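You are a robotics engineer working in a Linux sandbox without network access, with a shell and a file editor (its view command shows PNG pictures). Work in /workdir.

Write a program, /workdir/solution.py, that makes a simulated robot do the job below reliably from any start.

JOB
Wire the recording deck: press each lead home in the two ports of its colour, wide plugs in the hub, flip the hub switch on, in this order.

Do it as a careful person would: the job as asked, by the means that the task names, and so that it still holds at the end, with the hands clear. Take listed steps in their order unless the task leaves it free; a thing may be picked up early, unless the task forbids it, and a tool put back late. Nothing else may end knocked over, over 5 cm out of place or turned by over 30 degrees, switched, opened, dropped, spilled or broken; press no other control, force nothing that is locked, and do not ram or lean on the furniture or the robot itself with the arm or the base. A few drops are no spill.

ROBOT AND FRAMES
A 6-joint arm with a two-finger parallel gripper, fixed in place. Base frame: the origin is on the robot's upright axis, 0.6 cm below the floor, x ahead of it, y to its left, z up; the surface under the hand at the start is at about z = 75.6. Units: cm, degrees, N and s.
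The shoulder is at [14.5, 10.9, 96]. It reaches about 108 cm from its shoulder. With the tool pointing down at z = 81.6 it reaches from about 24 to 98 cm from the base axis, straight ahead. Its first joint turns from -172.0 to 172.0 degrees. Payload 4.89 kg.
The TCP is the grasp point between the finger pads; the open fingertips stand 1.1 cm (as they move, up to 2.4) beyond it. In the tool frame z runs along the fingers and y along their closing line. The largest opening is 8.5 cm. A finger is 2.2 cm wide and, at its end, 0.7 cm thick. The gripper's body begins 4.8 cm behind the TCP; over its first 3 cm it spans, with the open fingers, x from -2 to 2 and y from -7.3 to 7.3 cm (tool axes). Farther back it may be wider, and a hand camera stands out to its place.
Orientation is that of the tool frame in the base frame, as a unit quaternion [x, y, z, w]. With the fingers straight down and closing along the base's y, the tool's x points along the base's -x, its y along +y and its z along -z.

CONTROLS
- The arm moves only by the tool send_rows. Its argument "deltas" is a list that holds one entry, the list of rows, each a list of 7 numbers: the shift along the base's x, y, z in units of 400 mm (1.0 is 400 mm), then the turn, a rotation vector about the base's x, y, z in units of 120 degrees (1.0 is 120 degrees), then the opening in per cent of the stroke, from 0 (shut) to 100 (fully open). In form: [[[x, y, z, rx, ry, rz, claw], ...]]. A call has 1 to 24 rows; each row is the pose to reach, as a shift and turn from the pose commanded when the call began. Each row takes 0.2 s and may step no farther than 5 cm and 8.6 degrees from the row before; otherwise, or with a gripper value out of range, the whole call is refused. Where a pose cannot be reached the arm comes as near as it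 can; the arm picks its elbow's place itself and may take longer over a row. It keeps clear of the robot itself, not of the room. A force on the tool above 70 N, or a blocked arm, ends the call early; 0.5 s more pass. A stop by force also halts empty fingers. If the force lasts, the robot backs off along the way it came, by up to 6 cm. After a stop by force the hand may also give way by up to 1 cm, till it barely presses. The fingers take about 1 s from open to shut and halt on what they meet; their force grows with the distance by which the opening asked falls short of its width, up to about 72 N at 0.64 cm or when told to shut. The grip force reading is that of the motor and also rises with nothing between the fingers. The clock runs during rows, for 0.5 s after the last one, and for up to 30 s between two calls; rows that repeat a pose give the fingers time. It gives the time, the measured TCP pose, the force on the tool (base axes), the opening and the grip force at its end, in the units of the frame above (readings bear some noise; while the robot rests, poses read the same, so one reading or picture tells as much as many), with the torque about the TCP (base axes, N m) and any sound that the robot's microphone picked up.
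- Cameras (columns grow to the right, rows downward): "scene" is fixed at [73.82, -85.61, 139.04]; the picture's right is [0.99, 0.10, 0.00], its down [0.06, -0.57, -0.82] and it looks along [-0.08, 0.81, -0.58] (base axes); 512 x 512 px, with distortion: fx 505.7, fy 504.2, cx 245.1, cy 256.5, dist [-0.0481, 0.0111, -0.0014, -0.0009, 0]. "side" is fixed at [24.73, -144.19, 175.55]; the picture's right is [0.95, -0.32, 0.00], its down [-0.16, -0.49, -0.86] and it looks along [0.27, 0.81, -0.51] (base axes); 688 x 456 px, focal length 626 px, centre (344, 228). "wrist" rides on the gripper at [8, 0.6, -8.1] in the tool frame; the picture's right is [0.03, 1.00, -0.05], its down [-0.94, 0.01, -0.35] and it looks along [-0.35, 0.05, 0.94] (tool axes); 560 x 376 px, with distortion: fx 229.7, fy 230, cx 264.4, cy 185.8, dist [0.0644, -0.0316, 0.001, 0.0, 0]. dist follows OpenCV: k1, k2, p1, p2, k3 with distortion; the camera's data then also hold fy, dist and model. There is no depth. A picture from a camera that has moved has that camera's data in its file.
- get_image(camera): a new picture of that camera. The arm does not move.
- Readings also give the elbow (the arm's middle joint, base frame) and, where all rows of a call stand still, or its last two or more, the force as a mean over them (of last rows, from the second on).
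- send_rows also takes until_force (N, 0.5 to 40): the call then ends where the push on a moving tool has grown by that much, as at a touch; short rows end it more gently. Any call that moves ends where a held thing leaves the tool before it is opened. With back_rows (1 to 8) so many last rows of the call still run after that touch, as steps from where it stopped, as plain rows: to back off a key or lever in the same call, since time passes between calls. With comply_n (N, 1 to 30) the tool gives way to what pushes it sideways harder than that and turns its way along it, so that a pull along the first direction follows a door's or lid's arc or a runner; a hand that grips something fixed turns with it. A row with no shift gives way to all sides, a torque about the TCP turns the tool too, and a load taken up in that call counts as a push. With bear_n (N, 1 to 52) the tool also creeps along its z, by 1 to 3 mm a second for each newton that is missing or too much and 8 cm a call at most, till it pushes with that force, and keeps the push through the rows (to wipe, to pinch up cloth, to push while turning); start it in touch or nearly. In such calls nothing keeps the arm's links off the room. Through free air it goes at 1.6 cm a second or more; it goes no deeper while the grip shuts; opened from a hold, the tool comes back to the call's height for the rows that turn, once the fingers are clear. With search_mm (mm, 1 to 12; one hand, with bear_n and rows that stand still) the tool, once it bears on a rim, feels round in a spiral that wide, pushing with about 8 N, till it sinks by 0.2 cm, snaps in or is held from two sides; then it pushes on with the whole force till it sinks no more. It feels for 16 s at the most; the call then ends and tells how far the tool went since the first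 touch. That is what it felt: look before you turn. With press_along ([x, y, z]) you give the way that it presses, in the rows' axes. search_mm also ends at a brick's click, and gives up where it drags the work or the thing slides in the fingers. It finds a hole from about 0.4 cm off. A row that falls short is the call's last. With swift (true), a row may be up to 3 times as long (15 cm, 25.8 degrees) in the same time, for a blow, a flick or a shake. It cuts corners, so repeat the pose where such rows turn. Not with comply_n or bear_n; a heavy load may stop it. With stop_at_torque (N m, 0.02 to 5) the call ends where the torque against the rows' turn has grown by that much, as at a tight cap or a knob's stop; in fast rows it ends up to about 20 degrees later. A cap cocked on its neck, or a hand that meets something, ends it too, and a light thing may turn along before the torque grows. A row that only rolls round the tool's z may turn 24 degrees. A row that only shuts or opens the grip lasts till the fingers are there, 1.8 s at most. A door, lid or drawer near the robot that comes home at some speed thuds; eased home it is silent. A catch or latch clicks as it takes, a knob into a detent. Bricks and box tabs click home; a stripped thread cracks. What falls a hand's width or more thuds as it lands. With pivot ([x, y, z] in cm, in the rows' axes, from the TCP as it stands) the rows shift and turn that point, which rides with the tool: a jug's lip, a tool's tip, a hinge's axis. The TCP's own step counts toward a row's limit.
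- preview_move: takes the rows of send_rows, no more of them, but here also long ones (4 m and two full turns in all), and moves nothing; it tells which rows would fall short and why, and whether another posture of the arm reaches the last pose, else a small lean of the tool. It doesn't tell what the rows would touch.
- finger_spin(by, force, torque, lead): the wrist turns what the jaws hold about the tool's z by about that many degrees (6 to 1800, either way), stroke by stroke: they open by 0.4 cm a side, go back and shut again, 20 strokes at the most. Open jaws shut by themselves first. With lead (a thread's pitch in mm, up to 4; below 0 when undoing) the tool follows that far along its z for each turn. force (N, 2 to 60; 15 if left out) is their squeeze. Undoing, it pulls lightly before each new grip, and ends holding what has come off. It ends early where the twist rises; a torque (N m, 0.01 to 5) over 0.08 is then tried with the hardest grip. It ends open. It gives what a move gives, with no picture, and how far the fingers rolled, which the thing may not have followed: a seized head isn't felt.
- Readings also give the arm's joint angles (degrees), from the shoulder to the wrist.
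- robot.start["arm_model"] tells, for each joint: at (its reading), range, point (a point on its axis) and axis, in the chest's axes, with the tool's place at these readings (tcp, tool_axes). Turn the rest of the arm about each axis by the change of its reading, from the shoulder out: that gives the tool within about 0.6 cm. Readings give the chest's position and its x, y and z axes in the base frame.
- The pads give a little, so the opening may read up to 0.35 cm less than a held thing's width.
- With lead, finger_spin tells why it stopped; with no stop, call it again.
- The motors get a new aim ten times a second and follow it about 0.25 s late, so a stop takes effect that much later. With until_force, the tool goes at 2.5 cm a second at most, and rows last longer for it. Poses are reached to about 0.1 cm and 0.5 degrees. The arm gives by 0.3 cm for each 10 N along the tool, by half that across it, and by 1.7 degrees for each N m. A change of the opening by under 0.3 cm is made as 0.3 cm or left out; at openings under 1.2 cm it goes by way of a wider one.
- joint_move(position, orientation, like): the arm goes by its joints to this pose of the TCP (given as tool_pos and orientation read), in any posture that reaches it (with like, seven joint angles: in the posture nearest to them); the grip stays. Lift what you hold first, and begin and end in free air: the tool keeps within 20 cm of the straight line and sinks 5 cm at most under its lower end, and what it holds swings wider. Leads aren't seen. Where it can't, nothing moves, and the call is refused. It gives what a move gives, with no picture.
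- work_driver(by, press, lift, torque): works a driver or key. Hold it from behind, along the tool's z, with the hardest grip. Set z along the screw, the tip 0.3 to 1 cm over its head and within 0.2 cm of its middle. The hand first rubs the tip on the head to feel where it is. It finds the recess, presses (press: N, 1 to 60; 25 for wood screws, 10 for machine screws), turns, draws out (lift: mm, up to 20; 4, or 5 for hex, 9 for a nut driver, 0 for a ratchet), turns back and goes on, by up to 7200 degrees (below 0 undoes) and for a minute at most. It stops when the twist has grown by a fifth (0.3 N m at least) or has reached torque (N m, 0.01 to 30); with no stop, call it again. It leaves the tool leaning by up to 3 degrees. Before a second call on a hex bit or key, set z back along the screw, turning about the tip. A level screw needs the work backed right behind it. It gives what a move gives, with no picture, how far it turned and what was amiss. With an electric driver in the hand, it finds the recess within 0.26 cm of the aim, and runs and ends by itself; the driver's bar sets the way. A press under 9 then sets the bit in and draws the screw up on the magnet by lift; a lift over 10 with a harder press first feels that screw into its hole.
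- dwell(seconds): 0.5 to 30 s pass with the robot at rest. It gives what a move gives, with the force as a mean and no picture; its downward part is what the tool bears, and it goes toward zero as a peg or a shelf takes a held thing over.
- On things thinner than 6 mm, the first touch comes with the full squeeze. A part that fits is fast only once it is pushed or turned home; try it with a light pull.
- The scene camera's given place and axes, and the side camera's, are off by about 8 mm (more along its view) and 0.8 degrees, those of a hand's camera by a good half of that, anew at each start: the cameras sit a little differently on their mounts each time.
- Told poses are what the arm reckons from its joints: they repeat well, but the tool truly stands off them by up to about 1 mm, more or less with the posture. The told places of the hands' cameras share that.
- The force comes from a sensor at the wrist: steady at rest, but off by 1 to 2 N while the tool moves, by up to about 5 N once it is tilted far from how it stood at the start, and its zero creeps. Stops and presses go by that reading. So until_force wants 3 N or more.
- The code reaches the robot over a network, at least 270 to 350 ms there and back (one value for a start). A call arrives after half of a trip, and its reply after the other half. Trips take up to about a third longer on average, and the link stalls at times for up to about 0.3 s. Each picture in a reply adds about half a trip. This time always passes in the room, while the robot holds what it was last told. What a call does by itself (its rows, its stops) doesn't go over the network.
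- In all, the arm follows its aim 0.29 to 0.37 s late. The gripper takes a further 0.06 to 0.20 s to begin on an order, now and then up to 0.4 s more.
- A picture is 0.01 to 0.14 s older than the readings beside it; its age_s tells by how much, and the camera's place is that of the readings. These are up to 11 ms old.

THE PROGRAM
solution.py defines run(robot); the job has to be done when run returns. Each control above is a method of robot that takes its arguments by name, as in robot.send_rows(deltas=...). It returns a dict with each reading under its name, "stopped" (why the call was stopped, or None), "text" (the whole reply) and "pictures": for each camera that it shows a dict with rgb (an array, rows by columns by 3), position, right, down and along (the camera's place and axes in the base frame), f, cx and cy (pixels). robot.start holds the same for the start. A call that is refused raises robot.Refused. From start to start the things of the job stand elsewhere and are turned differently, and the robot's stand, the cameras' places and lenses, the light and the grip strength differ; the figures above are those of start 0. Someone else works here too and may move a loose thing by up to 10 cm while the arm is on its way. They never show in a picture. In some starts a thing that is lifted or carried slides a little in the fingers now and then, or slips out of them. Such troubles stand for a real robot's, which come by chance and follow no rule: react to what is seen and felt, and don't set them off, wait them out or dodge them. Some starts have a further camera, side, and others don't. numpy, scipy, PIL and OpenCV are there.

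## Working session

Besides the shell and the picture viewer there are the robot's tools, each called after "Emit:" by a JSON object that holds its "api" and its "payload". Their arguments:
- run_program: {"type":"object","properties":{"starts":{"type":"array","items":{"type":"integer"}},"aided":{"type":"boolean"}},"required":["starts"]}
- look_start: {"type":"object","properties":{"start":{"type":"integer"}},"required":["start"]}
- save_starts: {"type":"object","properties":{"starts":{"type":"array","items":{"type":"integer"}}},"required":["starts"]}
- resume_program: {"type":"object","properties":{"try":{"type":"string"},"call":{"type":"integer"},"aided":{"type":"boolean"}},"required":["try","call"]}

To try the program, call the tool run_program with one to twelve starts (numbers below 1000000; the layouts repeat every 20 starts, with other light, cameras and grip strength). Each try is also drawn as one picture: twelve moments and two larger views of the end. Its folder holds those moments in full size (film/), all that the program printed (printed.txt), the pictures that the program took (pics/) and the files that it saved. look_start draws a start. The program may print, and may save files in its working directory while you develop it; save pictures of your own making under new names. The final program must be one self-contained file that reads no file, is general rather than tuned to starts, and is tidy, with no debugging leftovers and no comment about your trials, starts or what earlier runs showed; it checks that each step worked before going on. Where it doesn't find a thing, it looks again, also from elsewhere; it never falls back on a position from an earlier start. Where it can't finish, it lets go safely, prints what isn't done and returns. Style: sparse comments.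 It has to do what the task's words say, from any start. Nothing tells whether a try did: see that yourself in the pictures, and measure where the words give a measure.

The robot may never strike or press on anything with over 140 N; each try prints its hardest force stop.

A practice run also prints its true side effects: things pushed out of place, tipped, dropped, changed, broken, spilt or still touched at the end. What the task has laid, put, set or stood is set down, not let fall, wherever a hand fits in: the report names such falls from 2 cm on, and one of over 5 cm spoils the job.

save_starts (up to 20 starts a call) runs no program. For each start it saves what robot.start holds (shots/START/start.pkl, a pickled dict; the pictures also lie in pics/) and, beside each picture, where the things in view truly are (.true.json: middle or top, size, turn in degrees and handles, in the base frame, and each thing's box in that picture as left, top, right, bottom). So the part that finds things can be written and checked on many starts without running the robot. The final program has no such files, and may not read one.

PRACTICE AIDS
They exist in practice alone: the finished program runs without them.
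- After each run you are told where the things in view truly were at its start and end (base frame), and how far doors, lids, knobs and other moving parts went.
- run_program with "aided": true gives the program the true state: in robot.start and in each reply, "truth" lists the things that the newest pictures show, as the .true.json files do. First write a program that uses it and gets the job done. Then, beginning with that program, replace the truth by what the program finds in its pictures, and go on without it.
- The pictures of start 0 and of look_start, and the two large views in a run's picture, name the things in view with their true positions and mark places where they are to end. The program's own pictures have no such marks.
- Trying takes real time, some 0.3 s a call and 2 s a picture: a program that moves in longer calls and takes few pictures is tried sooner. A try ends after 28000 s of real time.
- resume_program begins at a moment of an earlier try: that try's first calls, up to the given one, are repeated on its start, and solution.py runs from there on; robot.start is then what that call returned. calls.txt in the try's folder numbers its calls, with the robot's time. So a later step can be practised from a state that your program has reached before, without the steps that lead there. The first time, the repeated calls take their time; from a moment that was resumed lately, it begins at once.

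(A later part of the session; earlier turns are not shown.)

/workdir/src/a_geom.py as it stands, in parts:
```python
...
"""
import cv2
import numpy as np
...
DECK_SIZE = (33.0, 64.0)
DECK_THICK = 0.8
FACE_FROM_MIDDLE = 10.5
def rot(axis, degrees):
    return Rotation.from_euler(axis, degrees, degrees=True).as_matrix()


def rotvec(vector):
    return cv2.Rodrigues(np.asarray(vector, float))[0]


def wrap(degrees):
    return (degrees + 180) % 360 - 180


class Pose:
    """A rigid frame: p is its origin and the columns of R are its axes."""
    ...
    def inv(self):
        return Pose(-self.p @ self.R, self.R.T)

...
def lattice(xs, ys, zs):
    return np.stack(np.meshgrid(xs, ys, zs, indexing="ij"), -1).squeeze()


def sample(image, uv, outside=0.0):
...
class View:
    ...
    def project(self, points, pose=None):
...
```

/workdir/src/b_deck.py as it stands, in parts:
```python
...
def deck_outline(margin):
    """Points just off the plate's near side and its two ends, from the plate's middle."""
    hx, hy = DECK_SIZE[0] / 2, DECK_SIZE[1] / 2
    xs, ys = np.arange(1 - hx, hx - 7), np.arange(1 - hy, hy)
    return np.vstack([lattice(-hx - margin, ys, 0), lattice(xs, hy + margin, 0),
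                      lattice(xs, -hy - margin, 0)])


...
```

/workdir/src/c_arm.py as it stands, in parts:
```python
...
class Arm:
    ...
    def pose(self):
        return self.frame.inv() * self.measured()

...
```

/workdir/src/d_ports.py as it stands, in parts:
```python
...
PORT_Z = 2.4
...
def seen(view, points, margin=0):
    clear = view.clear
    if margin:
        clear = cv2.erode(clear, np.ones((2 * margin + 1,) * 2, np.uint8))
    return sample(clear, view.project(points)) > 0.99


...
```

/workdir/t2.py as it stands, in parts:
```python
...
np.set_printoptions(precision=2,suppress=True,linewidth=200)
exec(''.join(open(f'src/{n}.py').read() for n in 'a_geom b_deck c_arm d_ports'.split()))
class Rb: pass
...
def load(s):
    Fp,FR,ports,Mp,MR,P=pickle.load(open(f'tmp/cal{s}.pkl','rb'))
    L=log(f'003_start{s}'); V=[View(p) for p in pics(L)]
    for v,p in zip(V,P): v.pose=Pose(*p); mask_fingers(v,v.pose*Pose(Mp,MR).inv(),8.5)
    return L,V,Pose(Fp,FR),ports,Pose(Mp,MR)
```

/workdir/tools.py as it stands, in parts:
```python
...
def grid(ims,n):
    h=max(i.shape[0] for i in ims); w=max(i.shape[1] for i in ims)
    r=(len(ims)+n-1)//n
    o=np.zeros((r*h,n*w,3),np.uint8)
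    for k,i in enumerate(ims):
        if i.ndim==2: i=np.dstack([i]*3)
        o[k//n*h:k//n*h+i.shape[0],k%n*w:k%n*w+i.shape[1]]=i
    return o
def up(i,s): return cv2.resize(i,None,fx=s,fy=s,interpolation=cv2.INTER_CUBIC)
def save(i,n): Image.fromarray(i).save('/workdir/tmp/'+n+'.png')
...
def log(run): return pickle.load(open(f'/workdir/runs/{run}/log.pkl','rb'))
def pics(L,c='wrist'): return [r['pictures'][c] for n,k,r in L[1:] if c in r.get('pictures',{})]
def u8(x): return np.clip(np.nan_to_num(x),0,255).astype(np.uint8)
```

```bash
cd /workdir; cat runs/004*/notes.txt
```

```text
[ 86.74 -17.97  76.77] [ 7.    0.6  -6.67] [-27.14 -20.47 -14.48  -8.49  -5.1   -1.7    1.71   5.1    8.49  14.49  20.99  27.5 ] [ 2  5  5 14 12  6  8 14 14  9 11  8]
  truth [ -5.47 -11.48   0.41] -22 90 in hand [  1.9  -30.65  -9.55]
30 down [ -5.51 -38.96  -1.27] [  0.1   0.  -21.8] [ 0.3 -0.   0.3] [-0.03  0.   -0.02] 2.44 0.2 ['stopped in row 5: the force on the tool chang']
31 shut [ -5.51 -38.96  -1.25] [  0.1   0.  -21.8] [-0.  -0.   0.7] [-0.02 -0.04 -0.02] 1.24 71.4 []
  truth [ -5.38 -11.46   0.41] -24 90 in hand [ 0.12  0.05 -0.74]
33 carried [-6.91 -2.92 -0.01] [-0.   0.1 -0.1] [-0.5 -0.7 -0.6] [ 0.07 -0.1   0.01] 1.24 72.0 []
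  truth [-6.82 24.66  1.66] -3 90 in hand [ 0.08  0.09 -0.73]
35 wall [-6.93  0.53  0.03] [-0.   0.1 -0. ] [-0.6 -1.2 -0.4] [ 0.1  -0.1  -0.01] 1.24 71.2 ['stopped in row 20: the force on the tool chan']
39 try 0 0 14 [-2.18 -0.04 -0.07] [13.9 -0.  -0.1] [-1.2 -0.4 -0.8] [ 0.09 -0.09 -0.01] 1.24 71.6 ['stopped in row 6: the force on the tool chang']
41 try 0 0 10 [-2.15  0.01  0.  ] [10.1 -0.2 -0.1] [-1.2 -0.3 -1. ] [ 0.07 -0.04 -0.  ] 1.24 71.9 ['stopped in row 6: the force on the tool chang']
43 try 0 0 7 [-2.16 -0.01 -0.01] [7.2 0.5 0. ] [-0.6 -0.2 -0.8] [ 0.06 -0.07 -0.  ] 1.24 71.6 ['stopped in row 6: the force on the tool chang']
45 try 0 0 4 [-2.16 -0.02  0.02] [ 4.  -0.2  0.1] [-0.5 -0.8 -0.5] [ 0.1  -0.08 -0.02] 1.24 71.1 ['stopped in row 6: the force on the tool chang']
  truth [-2.07 27.62  1.76] -3 90 in hand [ 0.09  0.09 -0.66]
47 push [-2.15  0.03  0.01] [ 4.  -0.1  0.1] [-3.2 -1.  -0. ] [ 0.06 -0.03 -0.  ] 1.24 71.5 []
48 push [-2.15  0.05 -0.01] [3.9 0.4 0.2] [-10.   -1.6   1.2] [0.1  0.11 0.02] 1.24 71.5 []
49 push [-2.14  0.06 -0.01] [4.  0.7 0.2] [-13.9  -1.1   1.7] [0.08 0.27 0.05] 1.24 72.2 []
50 push [-2.13  0.07 -0.02] [3.9 0.9 0.2] [-17.2  -1.9   1.8] [0.09 0.36 0.05] 1.24 71.2 []
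51 push [-2.15  0.1  -0.02] [3.9 1.3 0.3] [-23.6  -2.1   2.8] [0.03 0.53 0.06] 1.2 71.8 []
52 push [-2.13  0.12 -0.03] [3.8 1.4 0.2] [-25.6  -2.7   1.8] [-0.01  0.56  0.05] 1.2 71.7 []
53 push [-2.    0.13  0.04] [4.  1.4 0.3] [-26.5  -1.2   3.2] [0.08 0.51 0.11] 1.24 71.8 []
54 push [-1.9   0.18  0.07] [3.9 1.5 0.3] [-28.1  -1.5   4. ] [0.05 0.53 0.07] 1.24 71.7 []
55 push [-1.77  0.18  0.09] [3.9 1.5 0.3] [-29.4  -2.1   5.2] [0.09 0.64 0.09] 1.28 71.8 []
  truth [-1.71 27.8   1.76] -3 84 in hand [ 0.08  0.08 -0.73]
57 relax [-0.87  0.1  -0.  ] [ 4.  -0.2  0.1] [-0.8 -0.2 -0.6] [ 0.05 -0.13 -0.03] 0.0 57.2 ['stopped in row 1: the held thing left the too']
58 open [-0.88  0.09 -0.  ] [ 4.  -0.2  0.1] [-0.4 -0.4 -0.6] [ 0.07 -0.13 -0.02] 2.4 0.0 []
  truth [-2.21 29.54  0.67] 42 83 in hand [-0.42  1.52 -7.85]
[85.06 -2.71 75.53] [ 7.37  0.27 -7.88] [-27.21 -20.5  -14.5   -8.5   -5.1   -1.7    1.7    5.1    8.5   14.5   20.99  27.49] [ 4  7 14 12 10 12 12 12 16 10 10  4]
  truth [-5.63 27.18  0.46] 0 90 in hand [ 1.76 23.58 -9.33]
30 down [-5.6  22.07 -1.92] [-0.3 -0.2 -0.6] [ 0.5 -0.6  0.1] [0.08 0.08 0.04] 2.34 0.1 []
31 shut [-5.6  22.07 -1.94] [-0.3 -0.  -0.6] [ 0.1 -0.6  0.2] [0.09 0.01 0.04] 1.68 57.2 []
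  truth [-5.63 27.18  0.46] 0 90 in hand [-0.03  0.   -0.01]
33 carried [-6.93 -0.04  0.03] [-0.1 -0.1 -0. ] [ 0.2 -0.6  0. ] [0.09 0.03 0.03] 1.68 58.3 []
  truth [-6.99  5.05  2.47] 1 90 in hand [-0.06 -0.02  0.04]
36 try 0.3 0 0 [-2.17  0.26 -0.03] [-0.1 -0.  -0.2] [-0.6 -0.6 -0.6] [0.11 0.01 0.02] 1.68 57.7 ['stopped in row 7: the force on the tool chang']
38 try 0.2 0 0 [-2.2   0.19 -0.  ] [-0.1 -0.  -0.2] [-0.6 -0.7 -0.2] [ 0.11 -0.    0.03] 1.68 57.8 ['stopped in row 8: the force on the tool chang']
40 try -0.2 0 0 [-2.14 -0.11  0.01] [0.4 0.  0.5] [ 0.6  0.5 -0.1] [0.1  0.01 0.04] 1.68 58.0 ['stopped in row 7: the force on the tool chang']
42 try 0 0.3 0 [-2.21 -0.1   0.35] [-0.1 -0.1 -0. ] [-0.7 -0.5 -0.4] [0.07 0.02 0.03] 1.68 57.7 ['stopped in row 8: the force on the tool chang']
44 try 0 -0.3 0 [-2.18 -0.01 -0.36] [-0.1  0.1 -0.2] [-0.5 -0.6 -0.4] [0.08 0.   0.01] 1.68 57.8 ['stopped in row 8: the force on the tool chang']
46 try 0 0.2 0 [-2.16 -0.    0.24] [-0.1  0.1 -0.2] [-0.9 -0.3 -0.4] [ 0.07  0.03 -0.  ] 1.68 57.7 ['stopped in row 8: the force on the tool chang']
48 try 0 -0.2 0 [-2.14  0.   -0.19] [-0.1 -0.  -0.2] [ 0.2 -0.9 -0.1] [0.13 0.06 0.03] 1.68 57.6 ['stopped in row 8: the force on the tool chang']
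50 try 0.1 0 0 [-2.17  0.09  0.01] [0.4 0.1 0.4] [ 0.7 -0.7  0.1] [ 0.06  0.03 -0.  ] 1.68 57.8 ['stopped in row 7: the force on the tool chang']
52 try 0 0.1 0 [-1.88  0.02 -0.  ] [-0.1 -0.1 -0. ] [ 0.8 -0.6 -0.5] [0.11 0.01 0.01] 1.68 57.5 ['stopped in row 9: the force on the tool chang']
54 try 0 -0.1 0 [-2.16  0.02 -0.  ] [-0.1 -0.1 -0. ] [ 0.7 -0.8  0.2] [0.12 0.03 0.04] 1.68 58.0 ['stopped in row 7: the force on the tool chang']
56 try 0 0 0 [-2.16 -0.03  0.01] [-0.1 -0.1 -0. ] [ 0.9 -0.5  0.5] [0.06 0.   0.03] 1.68 57.3 ['stopped in row 7: the force on the tool chang']
  truth [-2.24  5.13  2.37] 0 92 in hand [-0.07  0.07 -0.04]
58 push [-2.12 -0.    0.02] [-0.1 -0.  -0. ] [-1.3 -1.1  0.3] [ 0.04  0.06 -0.  ] 1.68 57.6 []
59 push [-1.99  0.01  0.  ] [-0.1  0.1 -0. ] [-3.7 -0.5  0.2] [0.1  0.14 0.03] 1.68 57.8 []
60 push [-1.88  0.01  0.01] [-0.1  0.1 -0. ] [-6.2 -0.9  2.1] [0.05 0.06 0.02] 1.68 57.9 []
61 push [-1.82  0.01  0.02] [-0.2  0.3 -0.2] [-9.1 -1.7  3. ] [ 0.05  0.15 -0.  ] 1.68 57.7 []
62 push [-1.81  0.02  0.02] [-0.3  0.4 -0.2] [-11.1  -2.    3.8] [ 0.05  0.17 -0.02] 1.68 57.8 []
63 push [-1.51  0.02  0.01] [-0.1  0.3 -0. ] [-11.4  -1.5   4.2] [ 0.05  0.12 -0.  ] 1.68 57.7 []
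64 push [-1.5   0.02  0.01] [-0.3  0.4 -0.2] [-10.9  -1.8   4.2] [ 0.02  0.18 -0.  ] 1.68 58.0 []
65 push [-1.28  0.01  0.03] [-0.3  0.5 -0.2] [-13.   -1.5   4.1] [0.   0.23 0.02] 1.68 57.8 ['heard: snap']
66 push [-1.28  0.02  0.04] [-0.3  0.8 -0.1] [-14.9  -2.6   4.2] [-0.06  0.35  0.02] 1.68 57.9 []
  truth [-1.43  5.17  2.37] 1 92 in hand [-0.15  0.04 -0.07]
68 relax [-1.29  0.02  0.02] [-0.2  0.1 -0.2] [-0.1 -3.   2. ] [-0.02  0.07  0.02] 1.68 57.4 []
69 open [-1.31  0.06 -0.09] [ 0.2  0.3 -0.1] [ 0.  -0.8  0.5] [ 0.03  0.05 -0.  ] 2.34 0.1 []
  truth [-1.43  5.17  2.37] 0 92 in hand [ 0.41 -0.05 -6.  ]
  truth [-6.52 19.2   0.46] 54 90 in hand [ 1.06  4.37 -9.32]
75 down [-6.51 -1.74 -1.65] [-0.1  0.3 53.6] [ 0.3 -0.2  0.4] [0.02 0.05 0.02] 2.34 0.1 ['stopped in row 7: the force on the tool chang']
76 shut [-6.5  -1.74 -1.64] [-0.1  0.2 53.6] [ 0.3 -0.2  0.3] [0.04 0.06 0.02] 1.29 57.6 []
  truth [-6.52 19.2   0.46] 54 90 in hand [-0.06 -0.01 -0.29]
78 carried [-6.99  0.06  0.01] [-0.1 -0.2 -0. ] [ 0.4 -0.8  0.5] [0.13 0.09 0.06] 1.33 57.7 []
  truth [-7.04 21.04  2.06] 1 90 in hand [-0.05 -0.01 -0.35]
81 try 0.3 0 0 [-1.96  0.26 -0.02] [-0.1  0.1 -0. ] [-0.1 -0.8  0.3] [0.09 0.03 0.04] 1.29 58.4 ['stopped in row 8: the force on the tool chang']
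83 try 0.2 0 0 [-1.96  0.21 -0.01] [ 0.  -0.5  0.1] [-1.1 -0.8 -0.3] [0.12 0.05 0.03] 1.29 57.8 ['stopped in row 7: the force on the tool chang']
85 try -0.2 0 0 [-1.98 -0.2  -0.04] [-0.3  0.3 -0.1] [ 0.1 -0.7  0.1] [0.09 0.07 0.02] 1.29 58.0 ['stopped in row 8: the force on the tool chang']
87 try 0 0.3 0 [-1.83  0.05  0.32] [0.2 0.  0.1] [ 0.8 -0.2 -0.6] [0.07 0.04 0.03] 1.29 57.7 ['stopped in row 8: the force on the tool chang']
89 try 0 -0.3 0 [-1.94 -0.04 -0.32] [0.2 0.3 0.1] [-0.4 -0.8 -0.2] [0.11 0.02 0.03] 1.29 57.8 ['stopped in row 8: the force on the tool chang']
91 try 0 0.2 0 [-2.07 -0.05  0.28] [-0.2 -0.5 -0.1] [ 0.5 -0.7  1. ] [ 0.1  -0.    0.03] 1.29 57.6 ['stopped in row 6: the force on the tool chang']
93 try 0 -0.2 0 [-1.96 -0.04 -0.26] [-0.4  0.1  0.1] [-0.5 -0.8 -0.4] [0.1  0.07 0.04] 1.29 57.7 ['stopped in row 7: the force on the tool chang']
95 try 0.1 0 0 [-1.96  0.17 -0.03] [ 0.3  0.1 -0. ] [-1.1 -0.7 -0.4] [0.06 0.05 0.03] 1.29 57.6 ['stopped in row 8: the force on the tool chang']
97 try 0 0.1 0 [-1.99 -0.05  0.3 ] [-0.1 -0.4  0.1] [1.4 0.  2. ] [ 0.08 -0.07  0.04] 1.29 57.8 ['stopped in row 6: the force on the tool chang']
99 try 0 -0.1 0 [-1.96 -0.   -0.29] [ 0.1  0.3 -0.2] [-0.6 -1.  -0.4] [0.11 0.07 0.04] 1.29 57.6 ['stopped in row 8: the force on the tool chang']
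101 try 0 0 0 [-1.97 -0.   -0.02] [0.1 0.2 0.2] [-0.5 -0.7 -0.3] [0.08 0.06 0.02] 1.29 57.7 ['stopped in row 8: the force on the tool chang']
  truth [-2.05 20.96  1.96] 1 91 in hand [-0.08 -0.03 -0.41]
103 push [-1.97  0.02  0.01] [0.  0.6 0.2] [-5.5 -0.7  0. ] [ 0.09  0.18 -0.  ] 1.29 58.3 []
104 push [-1.97  0.02  0.01] [-0.1  0.8  0.1] [-10.   -2.    1.6] [ 0.05  0.25 -0.05] 1.29 57.6 []
105 push [-1.97  0.03  0.01] [-0.2  0.7  0.1] [-14.   -1.4   2.2] [ 0.02  0.34 -0.05] 1.29 57.6 []
106 push [-1.96  0.03  0.02] [-0.4  1.  -0.1] [-19.3  -3.    3.1] [-0.04  0.49 -0.11] 1.29 57.3 []
107 push [-1.96  0.04  0.02] [-0.3  1.2  0.1] [-23.5  -2.8   3.7] [-0.02  0.58 -0.14] 1.29 57.9 []
108 push [-1.96  0.03  0.03] [-0.5  1.4 -0.1] [-26.8  -3.8   4.2] [-0.05  0.61 -0.12] 1.29 57.5 []
109 push [-1.96  0.05  0.04] [-0.4  1.6  0.1] [-30.3  -3.2   4.7] [-0.02  0.71 -0.12] 1.29 57.8 []
110 push [-1.7  0.1  0.1] [-0.5  1.4 -0.1] [-29.5  -3.4   4.7] [-0.04  0.66 -0.15] 1.29 57.8 []
111 push [-1.5   0.13  0.12] [-0.3  1.3  0.1] [-29.8  -2.2   5.2] [ 0.    0.6  -0.11] 1.29 57.4 []
  truth [-1.58 21.15  2.06] 0 90 in hand [-0.06  0.03 -0.46]
113 relax [-1.52  0.12  0.07] [-0.1  0.4  0.2] [-8.3  0.8 -0.2] [0.07 0.27 0.02] 1.29 57.9 []
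114 open [-1.52  0.11  0.08] [-0.2  0.4  0.2] [ 0.1 -0.4 -0.3] [0.03 0.06 0.01] 2.34 0.0 []
  truth [-2.   21.28  0.46] 40 90 in hand [-0.24  0.24 -7.99]
  truth [ -6.75 -19.     0.58] 16 90 in hand [ 0.59 -4.63 -9.35]
120 down [-6.7   1.52 -1.88] [-0.2 -0.2 15.5] [ 0.1 -0.9  0.1] [0.12 0.03 0.02] 2.34 0.0 []
121 shut [-6.7   1.52 -1.88] [-0.2 -0.2 15.5] [ 0.1 -0.8  0.2] [0.08 0.   0.02] 1.19 58.0 []
  truth [ -6.75 -19.     0.58] 16 90 in hand [-0.06 -0.01  0.06]
123 carried [-6.94  0.05  0.08] [-0.2 -0.4 -0.1] [-0.  -0.9  0.1] [0.13 0.01 0.05] 1.19 56.9 []
  truth [ -7.01 -20.47   2.58] 1 90 in hand [-0.07 -0.02  0.1 ]
126 try 0.3 0 0 [-2.55  0.32  0.06] [-0.2 -0.4 -0.1] [-0.7 -1.2 -0.5] [0.15 0.01 0.03] 1.19 57.1 ['stopped in row 8: the force on the tool chang']
128 try 0.2 0 0 [-2.32  0.02 -0.04] [-0.1 -0.3 -0.3] [ 1.5 -3.3 -0.7] [ 0.05 -0.   -0.04] 1.19 57.4 ['stopped in row 9: the force on the tool chang']
130 try -0.2 0 0 [-2.07  0.01 -0.02] [-0.   0.2 -0. ] [ 2.3 -0.8 -0.6] [ 0.09 -0.08  0.03] 1.19 57.6 ['stopped in row 12: the force on the tool chan']
132 try 0 0.3 0 [-2.57 -0.03  0.38] [-0.   0.4 -0. ] [-0.7 -1.3 -0.6] [0.18 0.   0.05] 1.19 57.9 ['stopped in row 9: the force on the tool chang']
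134 try 0 -0.3 0 [-2.55 -0.03 -0.37] [ 0.4 -0.4 -0. ] [-0.5 -1.  -0.3] [0.15 0.01 0.03] 1.19 57.4 ['stopped in row 8: the force on the tool chang']
136 try 0 0.2 0 [-2.56  0.    0.18] [-0.   0.4 -0. ] [-0.7 -1.  -0.8] [0.14 0.04 0.04] 1.19 57.5 ['stopped in row 9: the force on the tool chang']
138 try 0 -0.2 0 [-2.43 -0.02 -0.12] [-0.4 -0.4  0.5] [-0.1 -1.   0.2] [0.14 0.01 0.05] 1.19 58.1 ['stopped in row 9: the force on the tool chang']
140 try 0.1 0 0 [-2.11  0.05 -0.02] [ 0.   0.1 -0.5] [ 2.8 -1.6 -0.4] [ 0.1  -0.09  0.  ] 1.19 57.6 ['stopped in row 11: the force on the tool chan']
142 try 0 0.1 0 [-2.14  0.01 -0.02] [0.2 0.1 0.1] [ 2.2 -1.5 -0.4] [ 0.12 -0.07  0.02] 1.19 57.6 ['stopped in row 11: the force on the tool chan']
144 try 0 -0.1 0 [-2.01 -0.01 -0.02] [-0.2 -0.  -0. ] [ 3.3 -1.7 -0.4] [ 0.13 -0.08  0.  ] 1.19 58.2 ['stopped in row 12: the force on the tool chan']
146 try 0 0 0 [-1.98  0.02 -0.04] [ 0.2 -0.1 -0. ] [ 4.4 -2.2 -1.1] [ 0.11 -0.05  0.  ] 1.19 57.7 ['stopped in row 12: the force on the tool chan']
  truth [ -2.05 -20.45   2.48] 1 90 in hand [-0.07  0.03  0.12]
148 push [-1.98  0.02 -0.02] [ 0.1  0.1 -0.1] [ 1.8 -3.3 -1.9] [ 0.07 -0.01 -0.04] 1.19 57.4 []
149 push [-1.95  0.02 -0.01] [ 0.2  0.5 -0. ] [-4.8 -2.7 -1.4] [ 0.08  0.15 -0.02] 1.19 57.8 []
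150 push [-1.83 -0.01 -0.03] [ 0.2  0.3 -0.1] [-6.  -3.1 -0.3] [ 0.06  0.11 -0.02] 1.19 57.8 []
151 push [-1.78 -0.01 -0.03] [ 0.2  0.5 -0.1] [-8.3 -3.1  0.1] [ 0.08  0.11 -0.02] 1.19 57.3 []
152 push [-1.72  0.03 -0.02] [ 0.3  0.7 -0. ] [-11.2  -2.1   1. ] [ 0.1   0.16 -0.  ] 1.19 57.7 []
153 push [-1.64  0.02 -0.01] [ 0.2  0.8 -0. ] [-14.   -2.4   1.4] [ 0.09  0.18 -0.03] 1.19 57.3 []
154 push [-1.59  0.01  0.  ] [ 0.2  0.9 -0. ] [-15.8  -2.5   1.6] [ 0.09  0.21 -0.01] 1.19 58.2 []
155 push [-1.35  0.01  0.01] [ 0.2  0.9 -0.1] [-15.   -3.1   1. ] [ 0.06  0.22 -0.03] 1.19 57.8 []
156 push [-1.21  0.02  0.  ] [ 0.2  0.8 -0. ] [-14.9  -2.3   0.9] [ 0.09  0.19 -0.01] 1.19 57.6 ['heard: snap']
  truth [ -1.32 -20.53   2.48] 0 89 in hand [-0.11 -0.04  0.08]
158 relax [-1.22  0.01 -0.04] [ 0.  -0.2  0.1] [ 8.8 -4.1 -4.7] [ 0.08 -0.09 -0.07] 1.19 57.6 []
159 open [-1.21  0.   -0.04] [-0.1 -0.2  0.1] [-0.2 -1.1 -0.3] [ 0.15 -0.03  0.05] 2.34 0.0 []
  truth [ -1.32 -20.53   2.38] 1 90 in hand [ 0.64 -0.16 -6.06]
```

```bash
cd /workdir && cat > t4.py <<'E'
from t2 import *
import colorsys
C={}
def hsv(c): h,s,v=colorsys.rgb_to_hsv(*c); return ((h*360+60)%360-60,s,v)
for s in (0,3,9,11,12):
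    L,V,F,ports,M=load(s)
    T=[t for t in L[0][2]['truth'] if 'plug' in t['name']]
    for v in V[9:17]:
        G=lattice(np.arange(-20,-1,.5),np.arange(-30,30,.5),0).reshape(-1,3); G=G[seen(v,G)]
        g=np.median(sample(v.rgb,v.project(G)),0)
        d=sample(cv2.GaussianBlur(v.rgb,(0,0),.7),v.project(G))/g; d=np.array([hsv(x) for x in d])
        C.setdefault('deck',[]).append((np.percentile(d[:,1],75),np.percentile(d[:,2],5),np.percentile(d[:,2],80)))
        C.setdefault('grey',[]).append(g)
        for t in T:
            p=F.inv()(t['centre'])+(0,0,.45)
            if seen(v,p[None],5)[0]: C.setdefault(t['name'].split()[1],[]).append(hsv(sample(v.rgb,v.project(p[None]))[0]/g))
        for k,p in enumerate(ports):
            q=p+np.array([(0,.9,.9),(0,-.9,.9),(0,.9,-.9),(0,-.9,-.9)])
            if seen(v,q,5).all() and abs(p[1]-v.pose.p[1])<12: C.setdefault(k,[]).append(hsv(sample(v.rgb,v.project(q)).mean(0)/g))
for k,c in C.items(): c=np.array(c); print(k,len(c),c.min(0),np.median(c,0),c.max(0))
L=log('004_start9'); P=pics(L); P0=pics(log('004_start0'))
save(grid([P[k]['rgb'] for k in (15,18,21,25,27,30)]+[P0[k]['rgb'] for k in (15,16,-1)],3),'a')
E
python3 t4.py
```

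```text
deck 40 [0.04 0.56 1.15] [0.07 0.66 1.29] [0.14 0.78 1.41]
grey 40 [34.65 35.91 34.95] [59.29 58.86 61.98] [79.38 80.12 77.84]
red 68 [-1.6   0.33  2.11] [4.18 0.72 2.57] [8.16 0.82 3.34]
green 38 [114.33   0.25   1.35] [127.17   0.46   1.82] [136.07   0.63   2.14]
orange 50 [15.97  0.46  2.01] [21.81  0.78  2.88] [27.45  0.9   3.43]
0 10 [212.52   0.67   0.96] [215.15   0.71   1.19] [219.62   0.79   1.44]
1 8 [18.71  0.83  1.24] [23.05  0.91  1.33] [28.4   0.92  1.57]
white 69 [22.48  0.04  2.56] [40.4   0.09  3.03] [68.48  0.13  4.04]
2 11 [31.33  0.15  1.12] [36.99  0.18  1.34] [50.12  0.23  1.53]
3 12 [30.47  0.13  1.07] [35.95  0.18  1.29] [50.5   0.25  1.47]
yellow 45 [43.19  0.71  1.76] [45.91  0.85  2.86] [50.73  0.94  3.39]
4 10 [17.87  0.82  1.07] [22.28  0.87  1.24] [27.91  0.95  1.41]
5 12 [211.98   0.64   0.8 ] [217.55   0.7    1.1 ] [220.9    0.75   1.3 ]
6 10 [-2.57  0.74  0.79] [4.05 0.79 1.01] [11.89  0.89  1.18]
7 10 [40.31  0.76  1.  ] [44.65  0.85  1.21] [50.23  0.89  1.37]
8 13 [118.75   0.48   0.57] [127.77   0.55   0.68] [133.73   0.61   0.75]
9 14 [117.59   0.48   0.51] [124.58   0.59   0.62] [132.84   0.64   0.71]
10 11 [39.5   0.75  0.94] [43.57  0.86  1.07] [50.13  0.93  1.28]
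11 6 [0.03 0.75 0.76] [6.17 0.81 0.86] [11.2   0.86  0.95]
```

View /workdir/tmp/a.png

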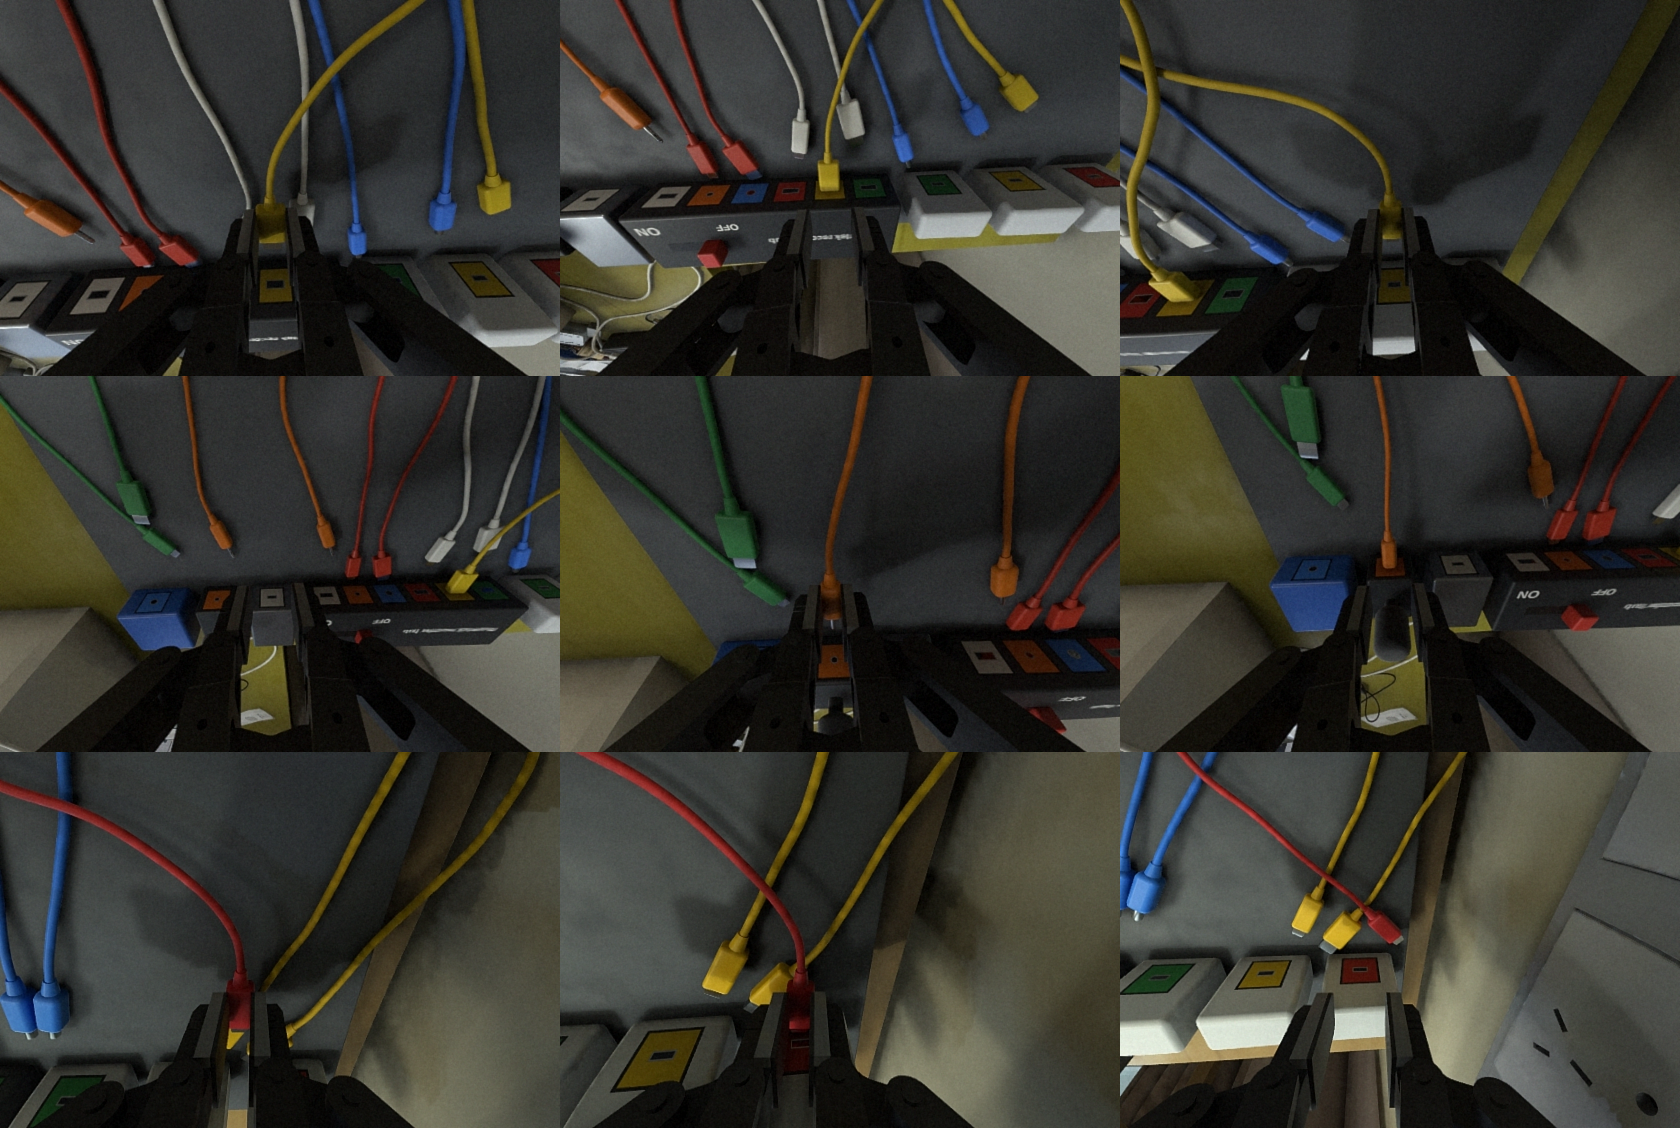

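```bash
cd /workdir && sed -i 's/^import cv2$/from collections import namedtuple\nfrom itertools import product\n\nimport cv2/; s/^DECK_SIZE = .*/DECK_SIZE = (33.0, 63.0)/' src/a_geom.py && cat > src/e_plugs.py <<'E'


Kind = namedtuple("Kind", "name half_width half_height rounding tip tip_half_width")
WIDE = Kind("wide", 0.85, 0.45, 0.15, 1.0, 0.6)
NARROW = Kind("narrow", 0.65, 0.45, 0.15, 0.8, 0.42)
JACK = Kind("round", 0.6, 0.55, 0.33, 1.5, 0.18)
BARREL = Kind("round", 0.6, 0.55, 0.33, 1.0, 0.25)
LEADS = {"red": (WIDE, NARROW), "orange": (JACK, JACK), "yellow": (WIDE, NARROW),
         "green": (WIDE, NARROW), "blue": (BARREL, BARREL), "white": (WIDE, NARROW)}
HUES = {"red": (-35, 13), "orange": (13, 34), "yellow": (34, 68), "green": (90, 165),
        "blue": (195, 250)}
BODY_HALF = 1.3
SLEEVE_END = -2.1

# A plug's frame lies in the middle of its body, x toward its metal tip.
Plug = namedtuple("Plug", "colour kind pose score")
Port = namedtuple("Port", "colour kind y")


def seat(port):
    return Pose((-BODY_HALF - 0.05, port.y, PORT_Z))


def ramp(values, low, high):
    return np.clip((values - low) / (high - low), 0, 1)


def paint(view, points, mask=None):
    """Marks the convex outline of these points in a mask of the view's size."""
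    mask = np.zeros(view.rgb.shape[:2], np.uint8) if mask is None else mask
    pixels = np.clip(view.project(points).reshape(-1, 2), -2000, 2000)
    return cv2.fillConvexPoly(mask, cv2.convexHull(np.round(pixels * 4).astype(np.int32)), 1, shift=2)


def read_colours(view):
    """Adds to the view, for each colour, how surely (member) and strongly (tint) pixels show it."""
    hx, hy = DECK_SIZE[0] / 2 + FACE_FROM_MIDDLE, DECK_SIZE[1] / 2
    plate = lattice(np.linspace(-hx, 0, 28), np.linspace(-hy, hy, 64), 0).reshape(-1, 3)
    plate = plate[(plate - view.pose.p) @ view.pose.R[:, 2] > 1]
    on_plate = paint(view, plate) > 0
    rgb = cv2.GaussianBlur(view.rgb, (0, 0), 0.6) + 1
    bare = on_plate & (view.clear > 0)
    view.balanced = rgb = rgb / np.median(rgb[bare][::7], 0)
    hue = (cv2.cvtColor(rgb, cv2.COLOR_RGB2HSV)[..., 0] + 60) % 360 - 60
    high, low = rgb.max(-1), rgb.min(-1)
    vivid = (high - low) / np.sqrt(high + 0.1)

    table = deck_outline(1.2) - (FACE_FROM_MIDDLE, 0, DECK_THICK)
    table = table[seen(view, table)]
    unlike_table = np.ones_like(high)
    if len(table) > 5:
        shade = rgb / high[..., None]
        away = np.abs(shade - np.median(sample(shade, view.project(table)), 0)).max(-1)
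        inside = cv2.erode(on_plate.astype(np.uint8), np.ones((1, 9), np.uint8)) > 0
        unlike_table = np.where(inside, 1, ramp(away, 0.12, 0.22)).astype(np.float32)

    view.member, view.tint = {}, {}
    for colour, (first, last) in HUES.items():
        level = 0.25 if colour == "green" else 0.4
        in_band = ramp(hue, first - 3, first + 3) * ramp(hue, last + 3, last - 3)
        view.member[colour] = in_band * ramp(vivid, 0.7 * level, 1.3 * level) * unlike_table
        view.tint[colour] = in_band * (high - low)
    small = np.where(bare, np.clip(low * 80, 0, 255), 80).astype(np.uint8)[::4, ::4]
    ground = cv2.resize(cv2.medianBlur(small, 31), low.shape[::-1]).astype(np.float32) / 80
    pale = ramp(low / high, 0.64, 0.76)
    view.member["white"] = ramp(low / np.maximum(ground, 0.7), 1.35, 1.85) * pale * unlike_table
    view.tint["white"] = low
    view.lead = np.clip(sum(view.member.values()), 0, 1)
    view.free = view.clear
    return view


def label_colour(views, place):
    """The colour of the label at this place, from the view that faces it best."""
    spots = place + lattice(0, (-0.9, 0, 0.9), (-0.9, 0.9)).reshape(-1, 3)
    views = [v for v in views if seen(v, spots, 4).all()]
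    views.sort(key=lambda v: np.linalg.norm(v.pose.p - place))
    rgb = np.median([sample(read_colours(v).balanced, v.project(spots)) for v in views[:3]], (0, 1))
    hue, saturation, _ = cv2.cvtColor(np.float32([[rgb]]), cv2.COLOR_RGB2HSV)[0, 0]
    if saturation < 0.37:
        return "white"
    hue = (hue + 60) % 360 - 60
    return min(HUES, key=lambda colour: max(HUES[colour][0] - hue, hue - HUES[colour][1]))


def box(x0, x1, half_y, half_z):
    return lattice((x0, x1), (-half_y, half_y), (-half_z, half_z)).reshape(-1, 3)


def plug_parts(kind, grow=0.0):
    """Corners of the body, the sleeve with the start of the cord, and the metal tip."""
    return (box(-BODY_HALF - grow, BODY_HALF + grow, kind.half_width + grow, kind.half_height + grow),
            box(SLEEVE_END - 0.5, -BODY_HALF, 0.33 + grow, 0.3 + grow),
            box(BODY_HALF, BODY_HALF + kind.tip + grow, kind.tip_half_width + grow, 0.22 + grow))


def within(pixels, corners):
    hull = cv2.convexHull(corners.astype(np.float32))[:, 0]
    edge, arm = np.roll(hull, -1, 0) - hull, pixels[:, None] - hull
    side = edge[:, 0] * arm[..., 1] - edge[:, 1] * arm[..., 0]
    return (side >= 0).all(1) | (side <= 0).all(1)


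def silhouette(plug, view):
    """Points on the plug's outline in this view and their outward normals, in its own frame."""
    kind, pose = plug.kind, plug.pose
    eye = pose.inv()(view.pose.p)
    core = plug_parts(kind, -kind.rounding)[0]
    ring = core[cv2.convexHull(view.project(pose(core)).astype(np.float32), returnPoints=False)[:, 0]]
    edges = np.roll(ring, -1, 0) - ring
    normals = np.cross(edges, ring - eye)
    spans = np.linalg.norm(normals, axis=1)
    normals *= (np.sign((normals * ring).sum(1)) / spans)[:, None]
    counts = np.round(spans / np.linalg.norm(eye) / 0.15).astype(int)
    index = np.repeat(np.arange(len(ring)), counts)
    share = np.concatenate([(np.arange(n) + 0.5) / max(n, 1) for n in counts])[:, None]
    normals = normals[index]
    points = ring[index] + share * edges[index] + kind.rounding * normals

    body, sleeve, tip = (view.project(pose(part)) for part in plug_parts(kind, 0.05))
    beyond = view.project(pose(points + 0.1 * normals))
    keep = ~within(beyond, sleeve) & ~(within(beyond, tip) & (plug.colour == "white"))
    flank = np.cross((1, 0, 0), eye) / np.hypot(*eye[1:])
    flanks = np.repeat([flank, -flank], 4, 0)
    xs = np.tile(np.linspace(-1.55, -2.0, 4), 2)[:, None]
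    cone = xs * (1, 0, 0) + (0.36 + 0.11 * (xs + BODY_HALF)) * flanks
    shown = ~within(view.project(pose(cone + 0.1 * flanks)), body)
    return np.vstack([points[keep], cone[shown]]), np.vstack([normals[keep], flanks[shown]])


def find_edges(plug, view, reach):
    """Outline points with the pixels where the plug's colour ends, the normals and what is visible."""
    points, normals = silhouette(plug, view)
    pixels = view.project(plug.pose(points))
    outward = (view.project(plug.pose(points + 0.05 * normals)) - pixels) / 0.05
    scale = np.linalg.norm(outward, axis=1, keepdims=True)
    outward /= scale
    span = max(reach * scale.mean(), 2.0)
    steps = np.arange(-span - 3, span + 3.01, 0.25)
    line = pixels[:, None] + steps[:, None] * outward[:, None]
    tint = sample(view.tint[plug.colour], line)
    fall = -ndimage.gaussian_filter1d(tint, 2, axis=1, order=1, mode="nearest") * 4
    inner, outer = np.roll(tint, 7, 1), np.roll(tint, -10, 1)
    if plug.colour == "white":
        ends = (outer < 0.85 * inner) & (np.roll(sample(view.member["white"], line), -10, 1) < 0.5)
    else:
        member = sample(view.member[plug.colour], line)
        ends = (np.roll(member, 6, 1) > 0.5) & (outer < 0.5 * inner)
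        fall *= 1 - 0.8 * np.roll(member, -12, 1)
    merit = fall * ends * (np.abs(steps) <= span) * np.exp(-0.5 * (steps / span) ** 2)
    merit *= (fall >= np.roll(fall, 1, 1)) & (fall > np.roll(fall, -1, 1))
    best, rows = merit.argmax(1), np.arange(len(points))
    visible = sample(view.free, pixels) > 0.9
    found = visible & (merit[rows, best] > 0.025)
    return points[found], line[rows, best][found], outward[found], visible.sum()


def fit_plug(plug, views, prior, spread, reaches=(0.3, 0.2, 0.12)):
    """Fits the plug to its outlines near a prior pose (spread: cm and degrees in its own axes).

    The score of the result is the share of the visible outline that was met."""
    spread = np.r_[spread[:3], np.radians(spread[3:])]
    start = prior.inv() * plug.pose
    x = np.r_[start.p, cv2.Rodrigues(start.R)[0].ravel()]
    for reach in reaches:
        edges = [find_edges(plug, view, reach) for view in views]

        def misses(x):
            pose = prior * Pose(x[:3], rotvec(x[3:]))
            return np.concatenate([((view.project(pose(points)) - pixels) * outward).sum(1)
                                   for view, (points, pixels, outward, _) in zip(views, edges)])

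        first = misses(x)
        slopes = np.array([misses(x + 1e-3 * e) - first for e in np.eye(6)]).T / 1e-3
        change = np.zeros(6)
        for scale in (reach * 8, reach * 5, 0.5):
            weights = 1 / (1 + ((first + slopes @ change) / scale) ** 2) / 0.8 ** 2
            change = -np.linalg.solve(slopes.T * weights @ slopes + np.diag(spread ** -2.0),
                                      slopes.T * weights @ first + x / spread ** 2)
        x = x + change
        met = np.exp(-0.5 * ((first + slopes @ change) / 0.8) ** 2).sum()
        plug = plug._replace(pose=prior * Pose(x[:3], rotvec(x[3:])),
                             score=met / (sum(e[3] for e in edges) + 5))
    return plug


def coverage(plug, views, points):
    """How well these points of the plug show its colour; other leads in front count by half."""
    total = weight = 0
    for view in views:
        pixels = view.project(plug.pose(points))
        own, free = sample(view.member[plug.colour], pixels), sample(view.free, pixels)
        hidden = sample(view.lead, pixels) - own
        total += (free * (own + 0.1 * hidden)).sum()
        weight += (free * (1 - 0.7 * hidden)).sum()
    return (total + 0.5) / (weight + 1)


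def body_points(kind):
    return lattice(np.linspace(-1.1, 1.1, 7), np.linspace(-1, 1, 5) * (kind.half_width - 0.15),
                   kind.half_height - 0.2).reshape(-1, 3)


def refine_lying(plug, views):
    """Refines a plug that lies on the deck and scores how well it explains the views."""
    views = [v for v in views if seen(v, plug.pose(body_points(plug.kind))).mean() > 0.5]
    if not views:
        return plug._replace(score=0.0)
    flat = Pose((*plug.pose.p[:2], plug.kind.half_height), rot("z", plug.pose.yaw))
    plug = fit_plug(plug, views, flat, (0.5, 0.5, 0.1, 4, 4, 15))
    body = coverage(plug, views, body_points(plug.kind))
    sleeve = coverage(plug, views, lattice(np.linspace(-1.5, -2.5, 6), 0, 0))
    ahead = coverage(plug, views, lattice(BODY_HALF + plug.kind.tip + np.linspace(0.3, 0.9, 4), 0, 0))
    return plug._replace(score=(0.3 + 0.7 * plug.score) * body * (0.4 + 0.6 * sleeve) * (1 - 0.15 * ahead))


CELL = 0.1
MAP_X, MAP_Y = np.arange(-34, 0.01, CELL), np.arange(-42, 36.01, CELL)


def on_map(image, points):
    return sample(image, (points[..., 1::-1] - (MAP_Y[0], MAP_X[0])) / CELL)


def top_maps(views):
    """For each colour, the deck seen from above; the steepest views count most."""
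    cells = lattice(MAP_X, MAP_Y, 0.6)
    sums = {colour: [0, 1e-4] for colour in LEADS}
    for view in views:
        pixels, sight = view.project(cells), cells - view.pose.p
        weight = sample(view.free, pixels) * (sight[..., 2] ** 2 / (sight ** 2).sum(-1)) ** 3
        lead = sample(view.lead, pixels)
        for colour, pair in sums.items():
            own = sample(view.member[colour], pixels)
            pair[0] += weight * (own + 0.04 * (lead - own))
            pair[1] += weight * (1 - 0.85 * (lead - own))
    return {colour: (total / weight).astype(np.float32) for colour, (total, weight) in sums.items()}


def plug_guesses(top, colour, kind):
    """The poses at which a template of body and sleeve matches a top map best."""
    i, j = np.nonzero(cv2.blur(top, (9, 9))[::2, ::2] > 0.6)
    spots = np.c_[MAP_X[2 * i], MAP_Y[2 * j], np.full(len(i), kind.half_height)]
    spots = spots[on_map(cv2.blur(top, (61, 61)), spots) < 0.6]
    w = kind.half_width
    zones = [(1.0, lattice(np.linspace(-1.15, 1.15, 6), (0.15 - w, 0, w - 0.15), 0)),
             (0.4, lattice((-1.6, -1.9, -2.2, -2.5), 0, 0)),
             (-0.3, lattice((-1, -0.35, 0.35, 1), (-w - 0.3, w + 0.3), 0)),
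             (-0.2, lattice((-1.75, -2.1), (-0.7, 0.7), 0)),
             (-0.2, lattice((1.7, BODY_HALF + kind.tip + 0.4), (0.1 - w, 0, w - 0.1), 0))]
    yaws = np.arange(-180, 180, 10)
    turns = rot("z", yaws[:, None])
    scores = np.zeros((len(spots), len(yaws)))
    for weight, zone in zones if len(spots) else ():
        turned = np.einsum("aij,kj->aki", turns, zone.reshape(-1, 3))
        scores += weight * on_map(top, spots[:, None, None] + turned).mean(-1)
    guesses = []
    while len(guesses) < 6 and scores.max(initial=0) > 0.6:
        k, a = np.unravel_index(scores.argmax(), scores.shape)
        if len(guesses) > 1 and scores[k, a] < 0.75 * guesses[1].score:
            break
        guesses.append(Plug(colour, kind, Pose(spots[k], turns[a]), scores[k, a]))
        scores[np.ix_(np.linalg.norm(spots - spots[k], axis=1) < 0.85, abs(wrap(yaws - yaws[a])) < 45)] = 0
    return guesses


def overlap(one, two):
    inside = np.abs(two.pose.inv()(one.pose(body_points(one.kind))))
    return np.mean((inside[:, 0] < BODY_HALF) & (inside[:, 1] < two.kind.half_width))


def find_plugs(views, ports):
    """The loose plugs that belong into these ports, as far as the views show them."""
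    tops, plugs = top_maps(views), []
    for colour in LEADS:
        kinds = [port.kind for port in ports if port.colour == colour]
        found = {}
        for kind in set(kinds):
            fits = [refine_lying(guess, views) for guess in plug_guesses(tops[colour], colour, kind)]
            found[kind] = [plug for plug in fits if plug.score > 0.35] + [None]

        def worth(choice):
            clash = len(choice) == 2 and max(overlap(*choice), overlap(*choice[::-1]))
            return sum(plug.score - 0.25 for plug in choice) - 1.5 * clash

        choices = [[plug for plug in pick if plug] for pick in product(*(found[k] for k in kinds))]
        plugs += max(choices, key=worth)
    return plugs
E
sed -i "s/a_geom b_deck c_arm d_ports/a_geom b_deck c_arm d_ports e_plugs/" t2.py
cat >> t2.py <<'E'
PAL={'red':(255,0,0),'orange':(255,128,0),'yellow':(255,255,0),'green':(0,255,0),'blue':(0,90,255),'white':(255,255,255)}
def seg(m): return u8(sum(m[c][...,None]*np.array(PAL[c]) for c in PAL))
def draw(v,plugs,s=2,gain=1.4):
    im=up(u8(v.rgb*gain),s)
    for p in plugs:
        pts,_=silhouette(p,v)
        for q in (v.project(p.pose(pts))+.5)*s-.5: cv2.circle(im,tuple(np.round(q).astype(int).tolist()),0 if s<3 else 1,(255,0,255),-1)
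        q=v.project(p.pose([2.6,0,0]))*s; cv2.putText(im,f'{p.kind.name[0]}{p.score*100:.0f}',(int(q[0])-10,int(q[1])),0,.4,(0,255,255))
    return im
def compare(plugs,truth,F):
    out=[]
    for t in truth:
        if 'plug' not in t['name']: continue
        k,c,_=t['name'].split(); P=F.inv()*Pose(t['centre'],rot('z',t['yaw']+90))*Pose((2.1-t['size'][2]/2,0,0))
        m=[p for p in plugs if p.colour==c and p.kind.name==k]
        if not m: out.append((t['name'],None,P,t['tilt'])); continue
        p=min(m,key=lambda p:np.linalg.norm(p.pose.p-P.p)); d=P.inv()*p.pose
        out.append((t['name'],np.r_[d.p,Rotation.from_matrix(d.R).as_rotvec(degrees=True),p.score],P,t['tilt']))
    return out
E
cat > t4.py <<'E'
from t2 import *
ims=[];E=[]
for s in (0,3,9,11,12):
    L,V,F,ports,M=load(s)
    t=time.time(); print([label_colour(V[:14],p)[0] for p in ports],time.time()-t)
    t=time.time(); W=[read_colours(v) for v in V[14:17]]; t1=time.time()
    P=find_plugs(W,[Port(c,k,0) for c in LEADS for k in LEADS[c]]); print(s,len(P),t1-t,time.time()-t1,np.array([p.score for p in P]))
    for n,e,_,tl in compare(P,L[0][2]['truth'],F):
        if e is None or np.abs(e[:3]).max()>.13 or abs(e[5])>3: print('   ',n,e,tl)
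        if e is not None: E.append(e)
    if s in (0,3,12): ims+=[draw(W[1],P,1.5),up(seg(top_maps(W)),1.2)]
E=np.array(E); print(E.mean(0),E.std(0))
save(grid(ims,2),'a')
E
python3 t4.py
```

```text
['b', 'o', 'w', 'w', 'o', 'b', 'r', 'y', 'g', 'g', 'y', 'r'] 1.7082831859588623
0 12 0.17139077186584473 1.1572039127349854 [0.86 0.88 0.89 0.88 0.85 0.86 0.63 0.79 0.7  0.66 0.69 0.78]
    wide red plug [ 0.04 -0.18  0.01 -0.6   0.72  0.26  0.86] 90
    narrow red plug [ 0.14 -0.15 -0.01  2.93  0.85  0.15  0.88] 90
    wide yellow plug [ 0.18 -0.15  0.04 -6.55 -0.77 -0.29  0.85] 90
    narrow yellow plug [ 0.17 -0.13  0.   -3.62  0.62  0.24  0.86] 90
    wide green plug [-0.01 -0.14 -0.02 -3.34  1.74 -1.41  0.63] 90
    narrow green plug [ 0.06 -0.21 -0.13 -8.14  0.18  0.12  0.79] 87
    round orange plug [ 0.01 -0.16 -0.01  2.49  0.19  0.01  0.88] 90
    round orange plug [ 0.08 -0.18 -0.03  1.48  0.33 -0.09  0.89] 90
['b', 'o', 'w', 'w', 'o', 'b', 'r', 'y', 'g', 'g', 'y', 'r'] 1.515692949295044
3 12 0.13658881187438965 1.2541606426239014 [0.91 0.87 0.87 0.88 0.76 0.79 0.87 0.79 0.9  0.87 0.82 0.59]
    narrow red plug [ 0.13 -0.01  0.1  -3.18  1.1   0.57  0.87] 90
    wide yellow plug [ 0.05  0.03  0.21 -7.59 -0.56  1.11  0.76] 90
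    narrow yellow plug [ 0.07  0.    0.17  0.87  0.39 -0.28  0.79] 90
    narrow green plug [ 0.14 -0.14  0.02  2.06  1.99 -1.45  0.79] 90
    wide white plug [ 0.17  0.02  0.09 -1.94  3.86  0.74  0.82] 86
    round orange plug [ 0.13 -0.03  0.07  0.84  0.41 -0.18  0.88] 90
    round orange plug [0.17 0.09 0.04 0.61 0.14 0.45 0.87] 90
['b', 'o', 'w', 'w', 'o', 'b', 'r', 'y', 'g', 'g', 'y', 'r'] 1.4806616306304932
9 12 0.11472082138061523 1.047074794769287 [0.87 0.83 0.89 0.87 0.85 0.87 0.71 0.79 0.83 0.9  0.78 0.79]
    narrow red plug [ 0.16 -0.02 -0.05 -2.48  0.9   0.56  0.83] 90
['b', 'o', 'w', 'w', 'o', 'b', 'r', 'y', 'g', 'g', 'y', 'r'] 1.5367982387542725
11 12 0.13306546211242676 1.1455144882202148 [0.89 0.88 0.86 0.87 0.89 0.89 0.81 0.8  0.81 0.88 0.8  0.79]
    narrow yellow plug [ 0.16 -0.01  0.01 -1.62  1.01  0.29  0.89] 90
['b', 'o', 'w', 'w', 'o', 'b', 'r', 'y', 'g', 'g', 'y', 'r'] 1.5843329429626465
12 12 0.12285280227661133 1.08695387840271 [0.9  0.85 0.9  0.9  0.87 0.78 0.61 0.68 0.87 0.89 0.8  0.62]
    wide green plug [-3.5   0.78 -0.15 -3.19 -0.84 -6.45  0.61] 86
    narrow green plug [ 3.64 -0.99  0.07 -2.15  2.63 -0.67  0.68] 90
[ 0.09 -0.02  0.   -1.05  0.64 -0.05  0.82] [0.72 0.2  0.06 3.08 0.87 1.06 0.08]
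```

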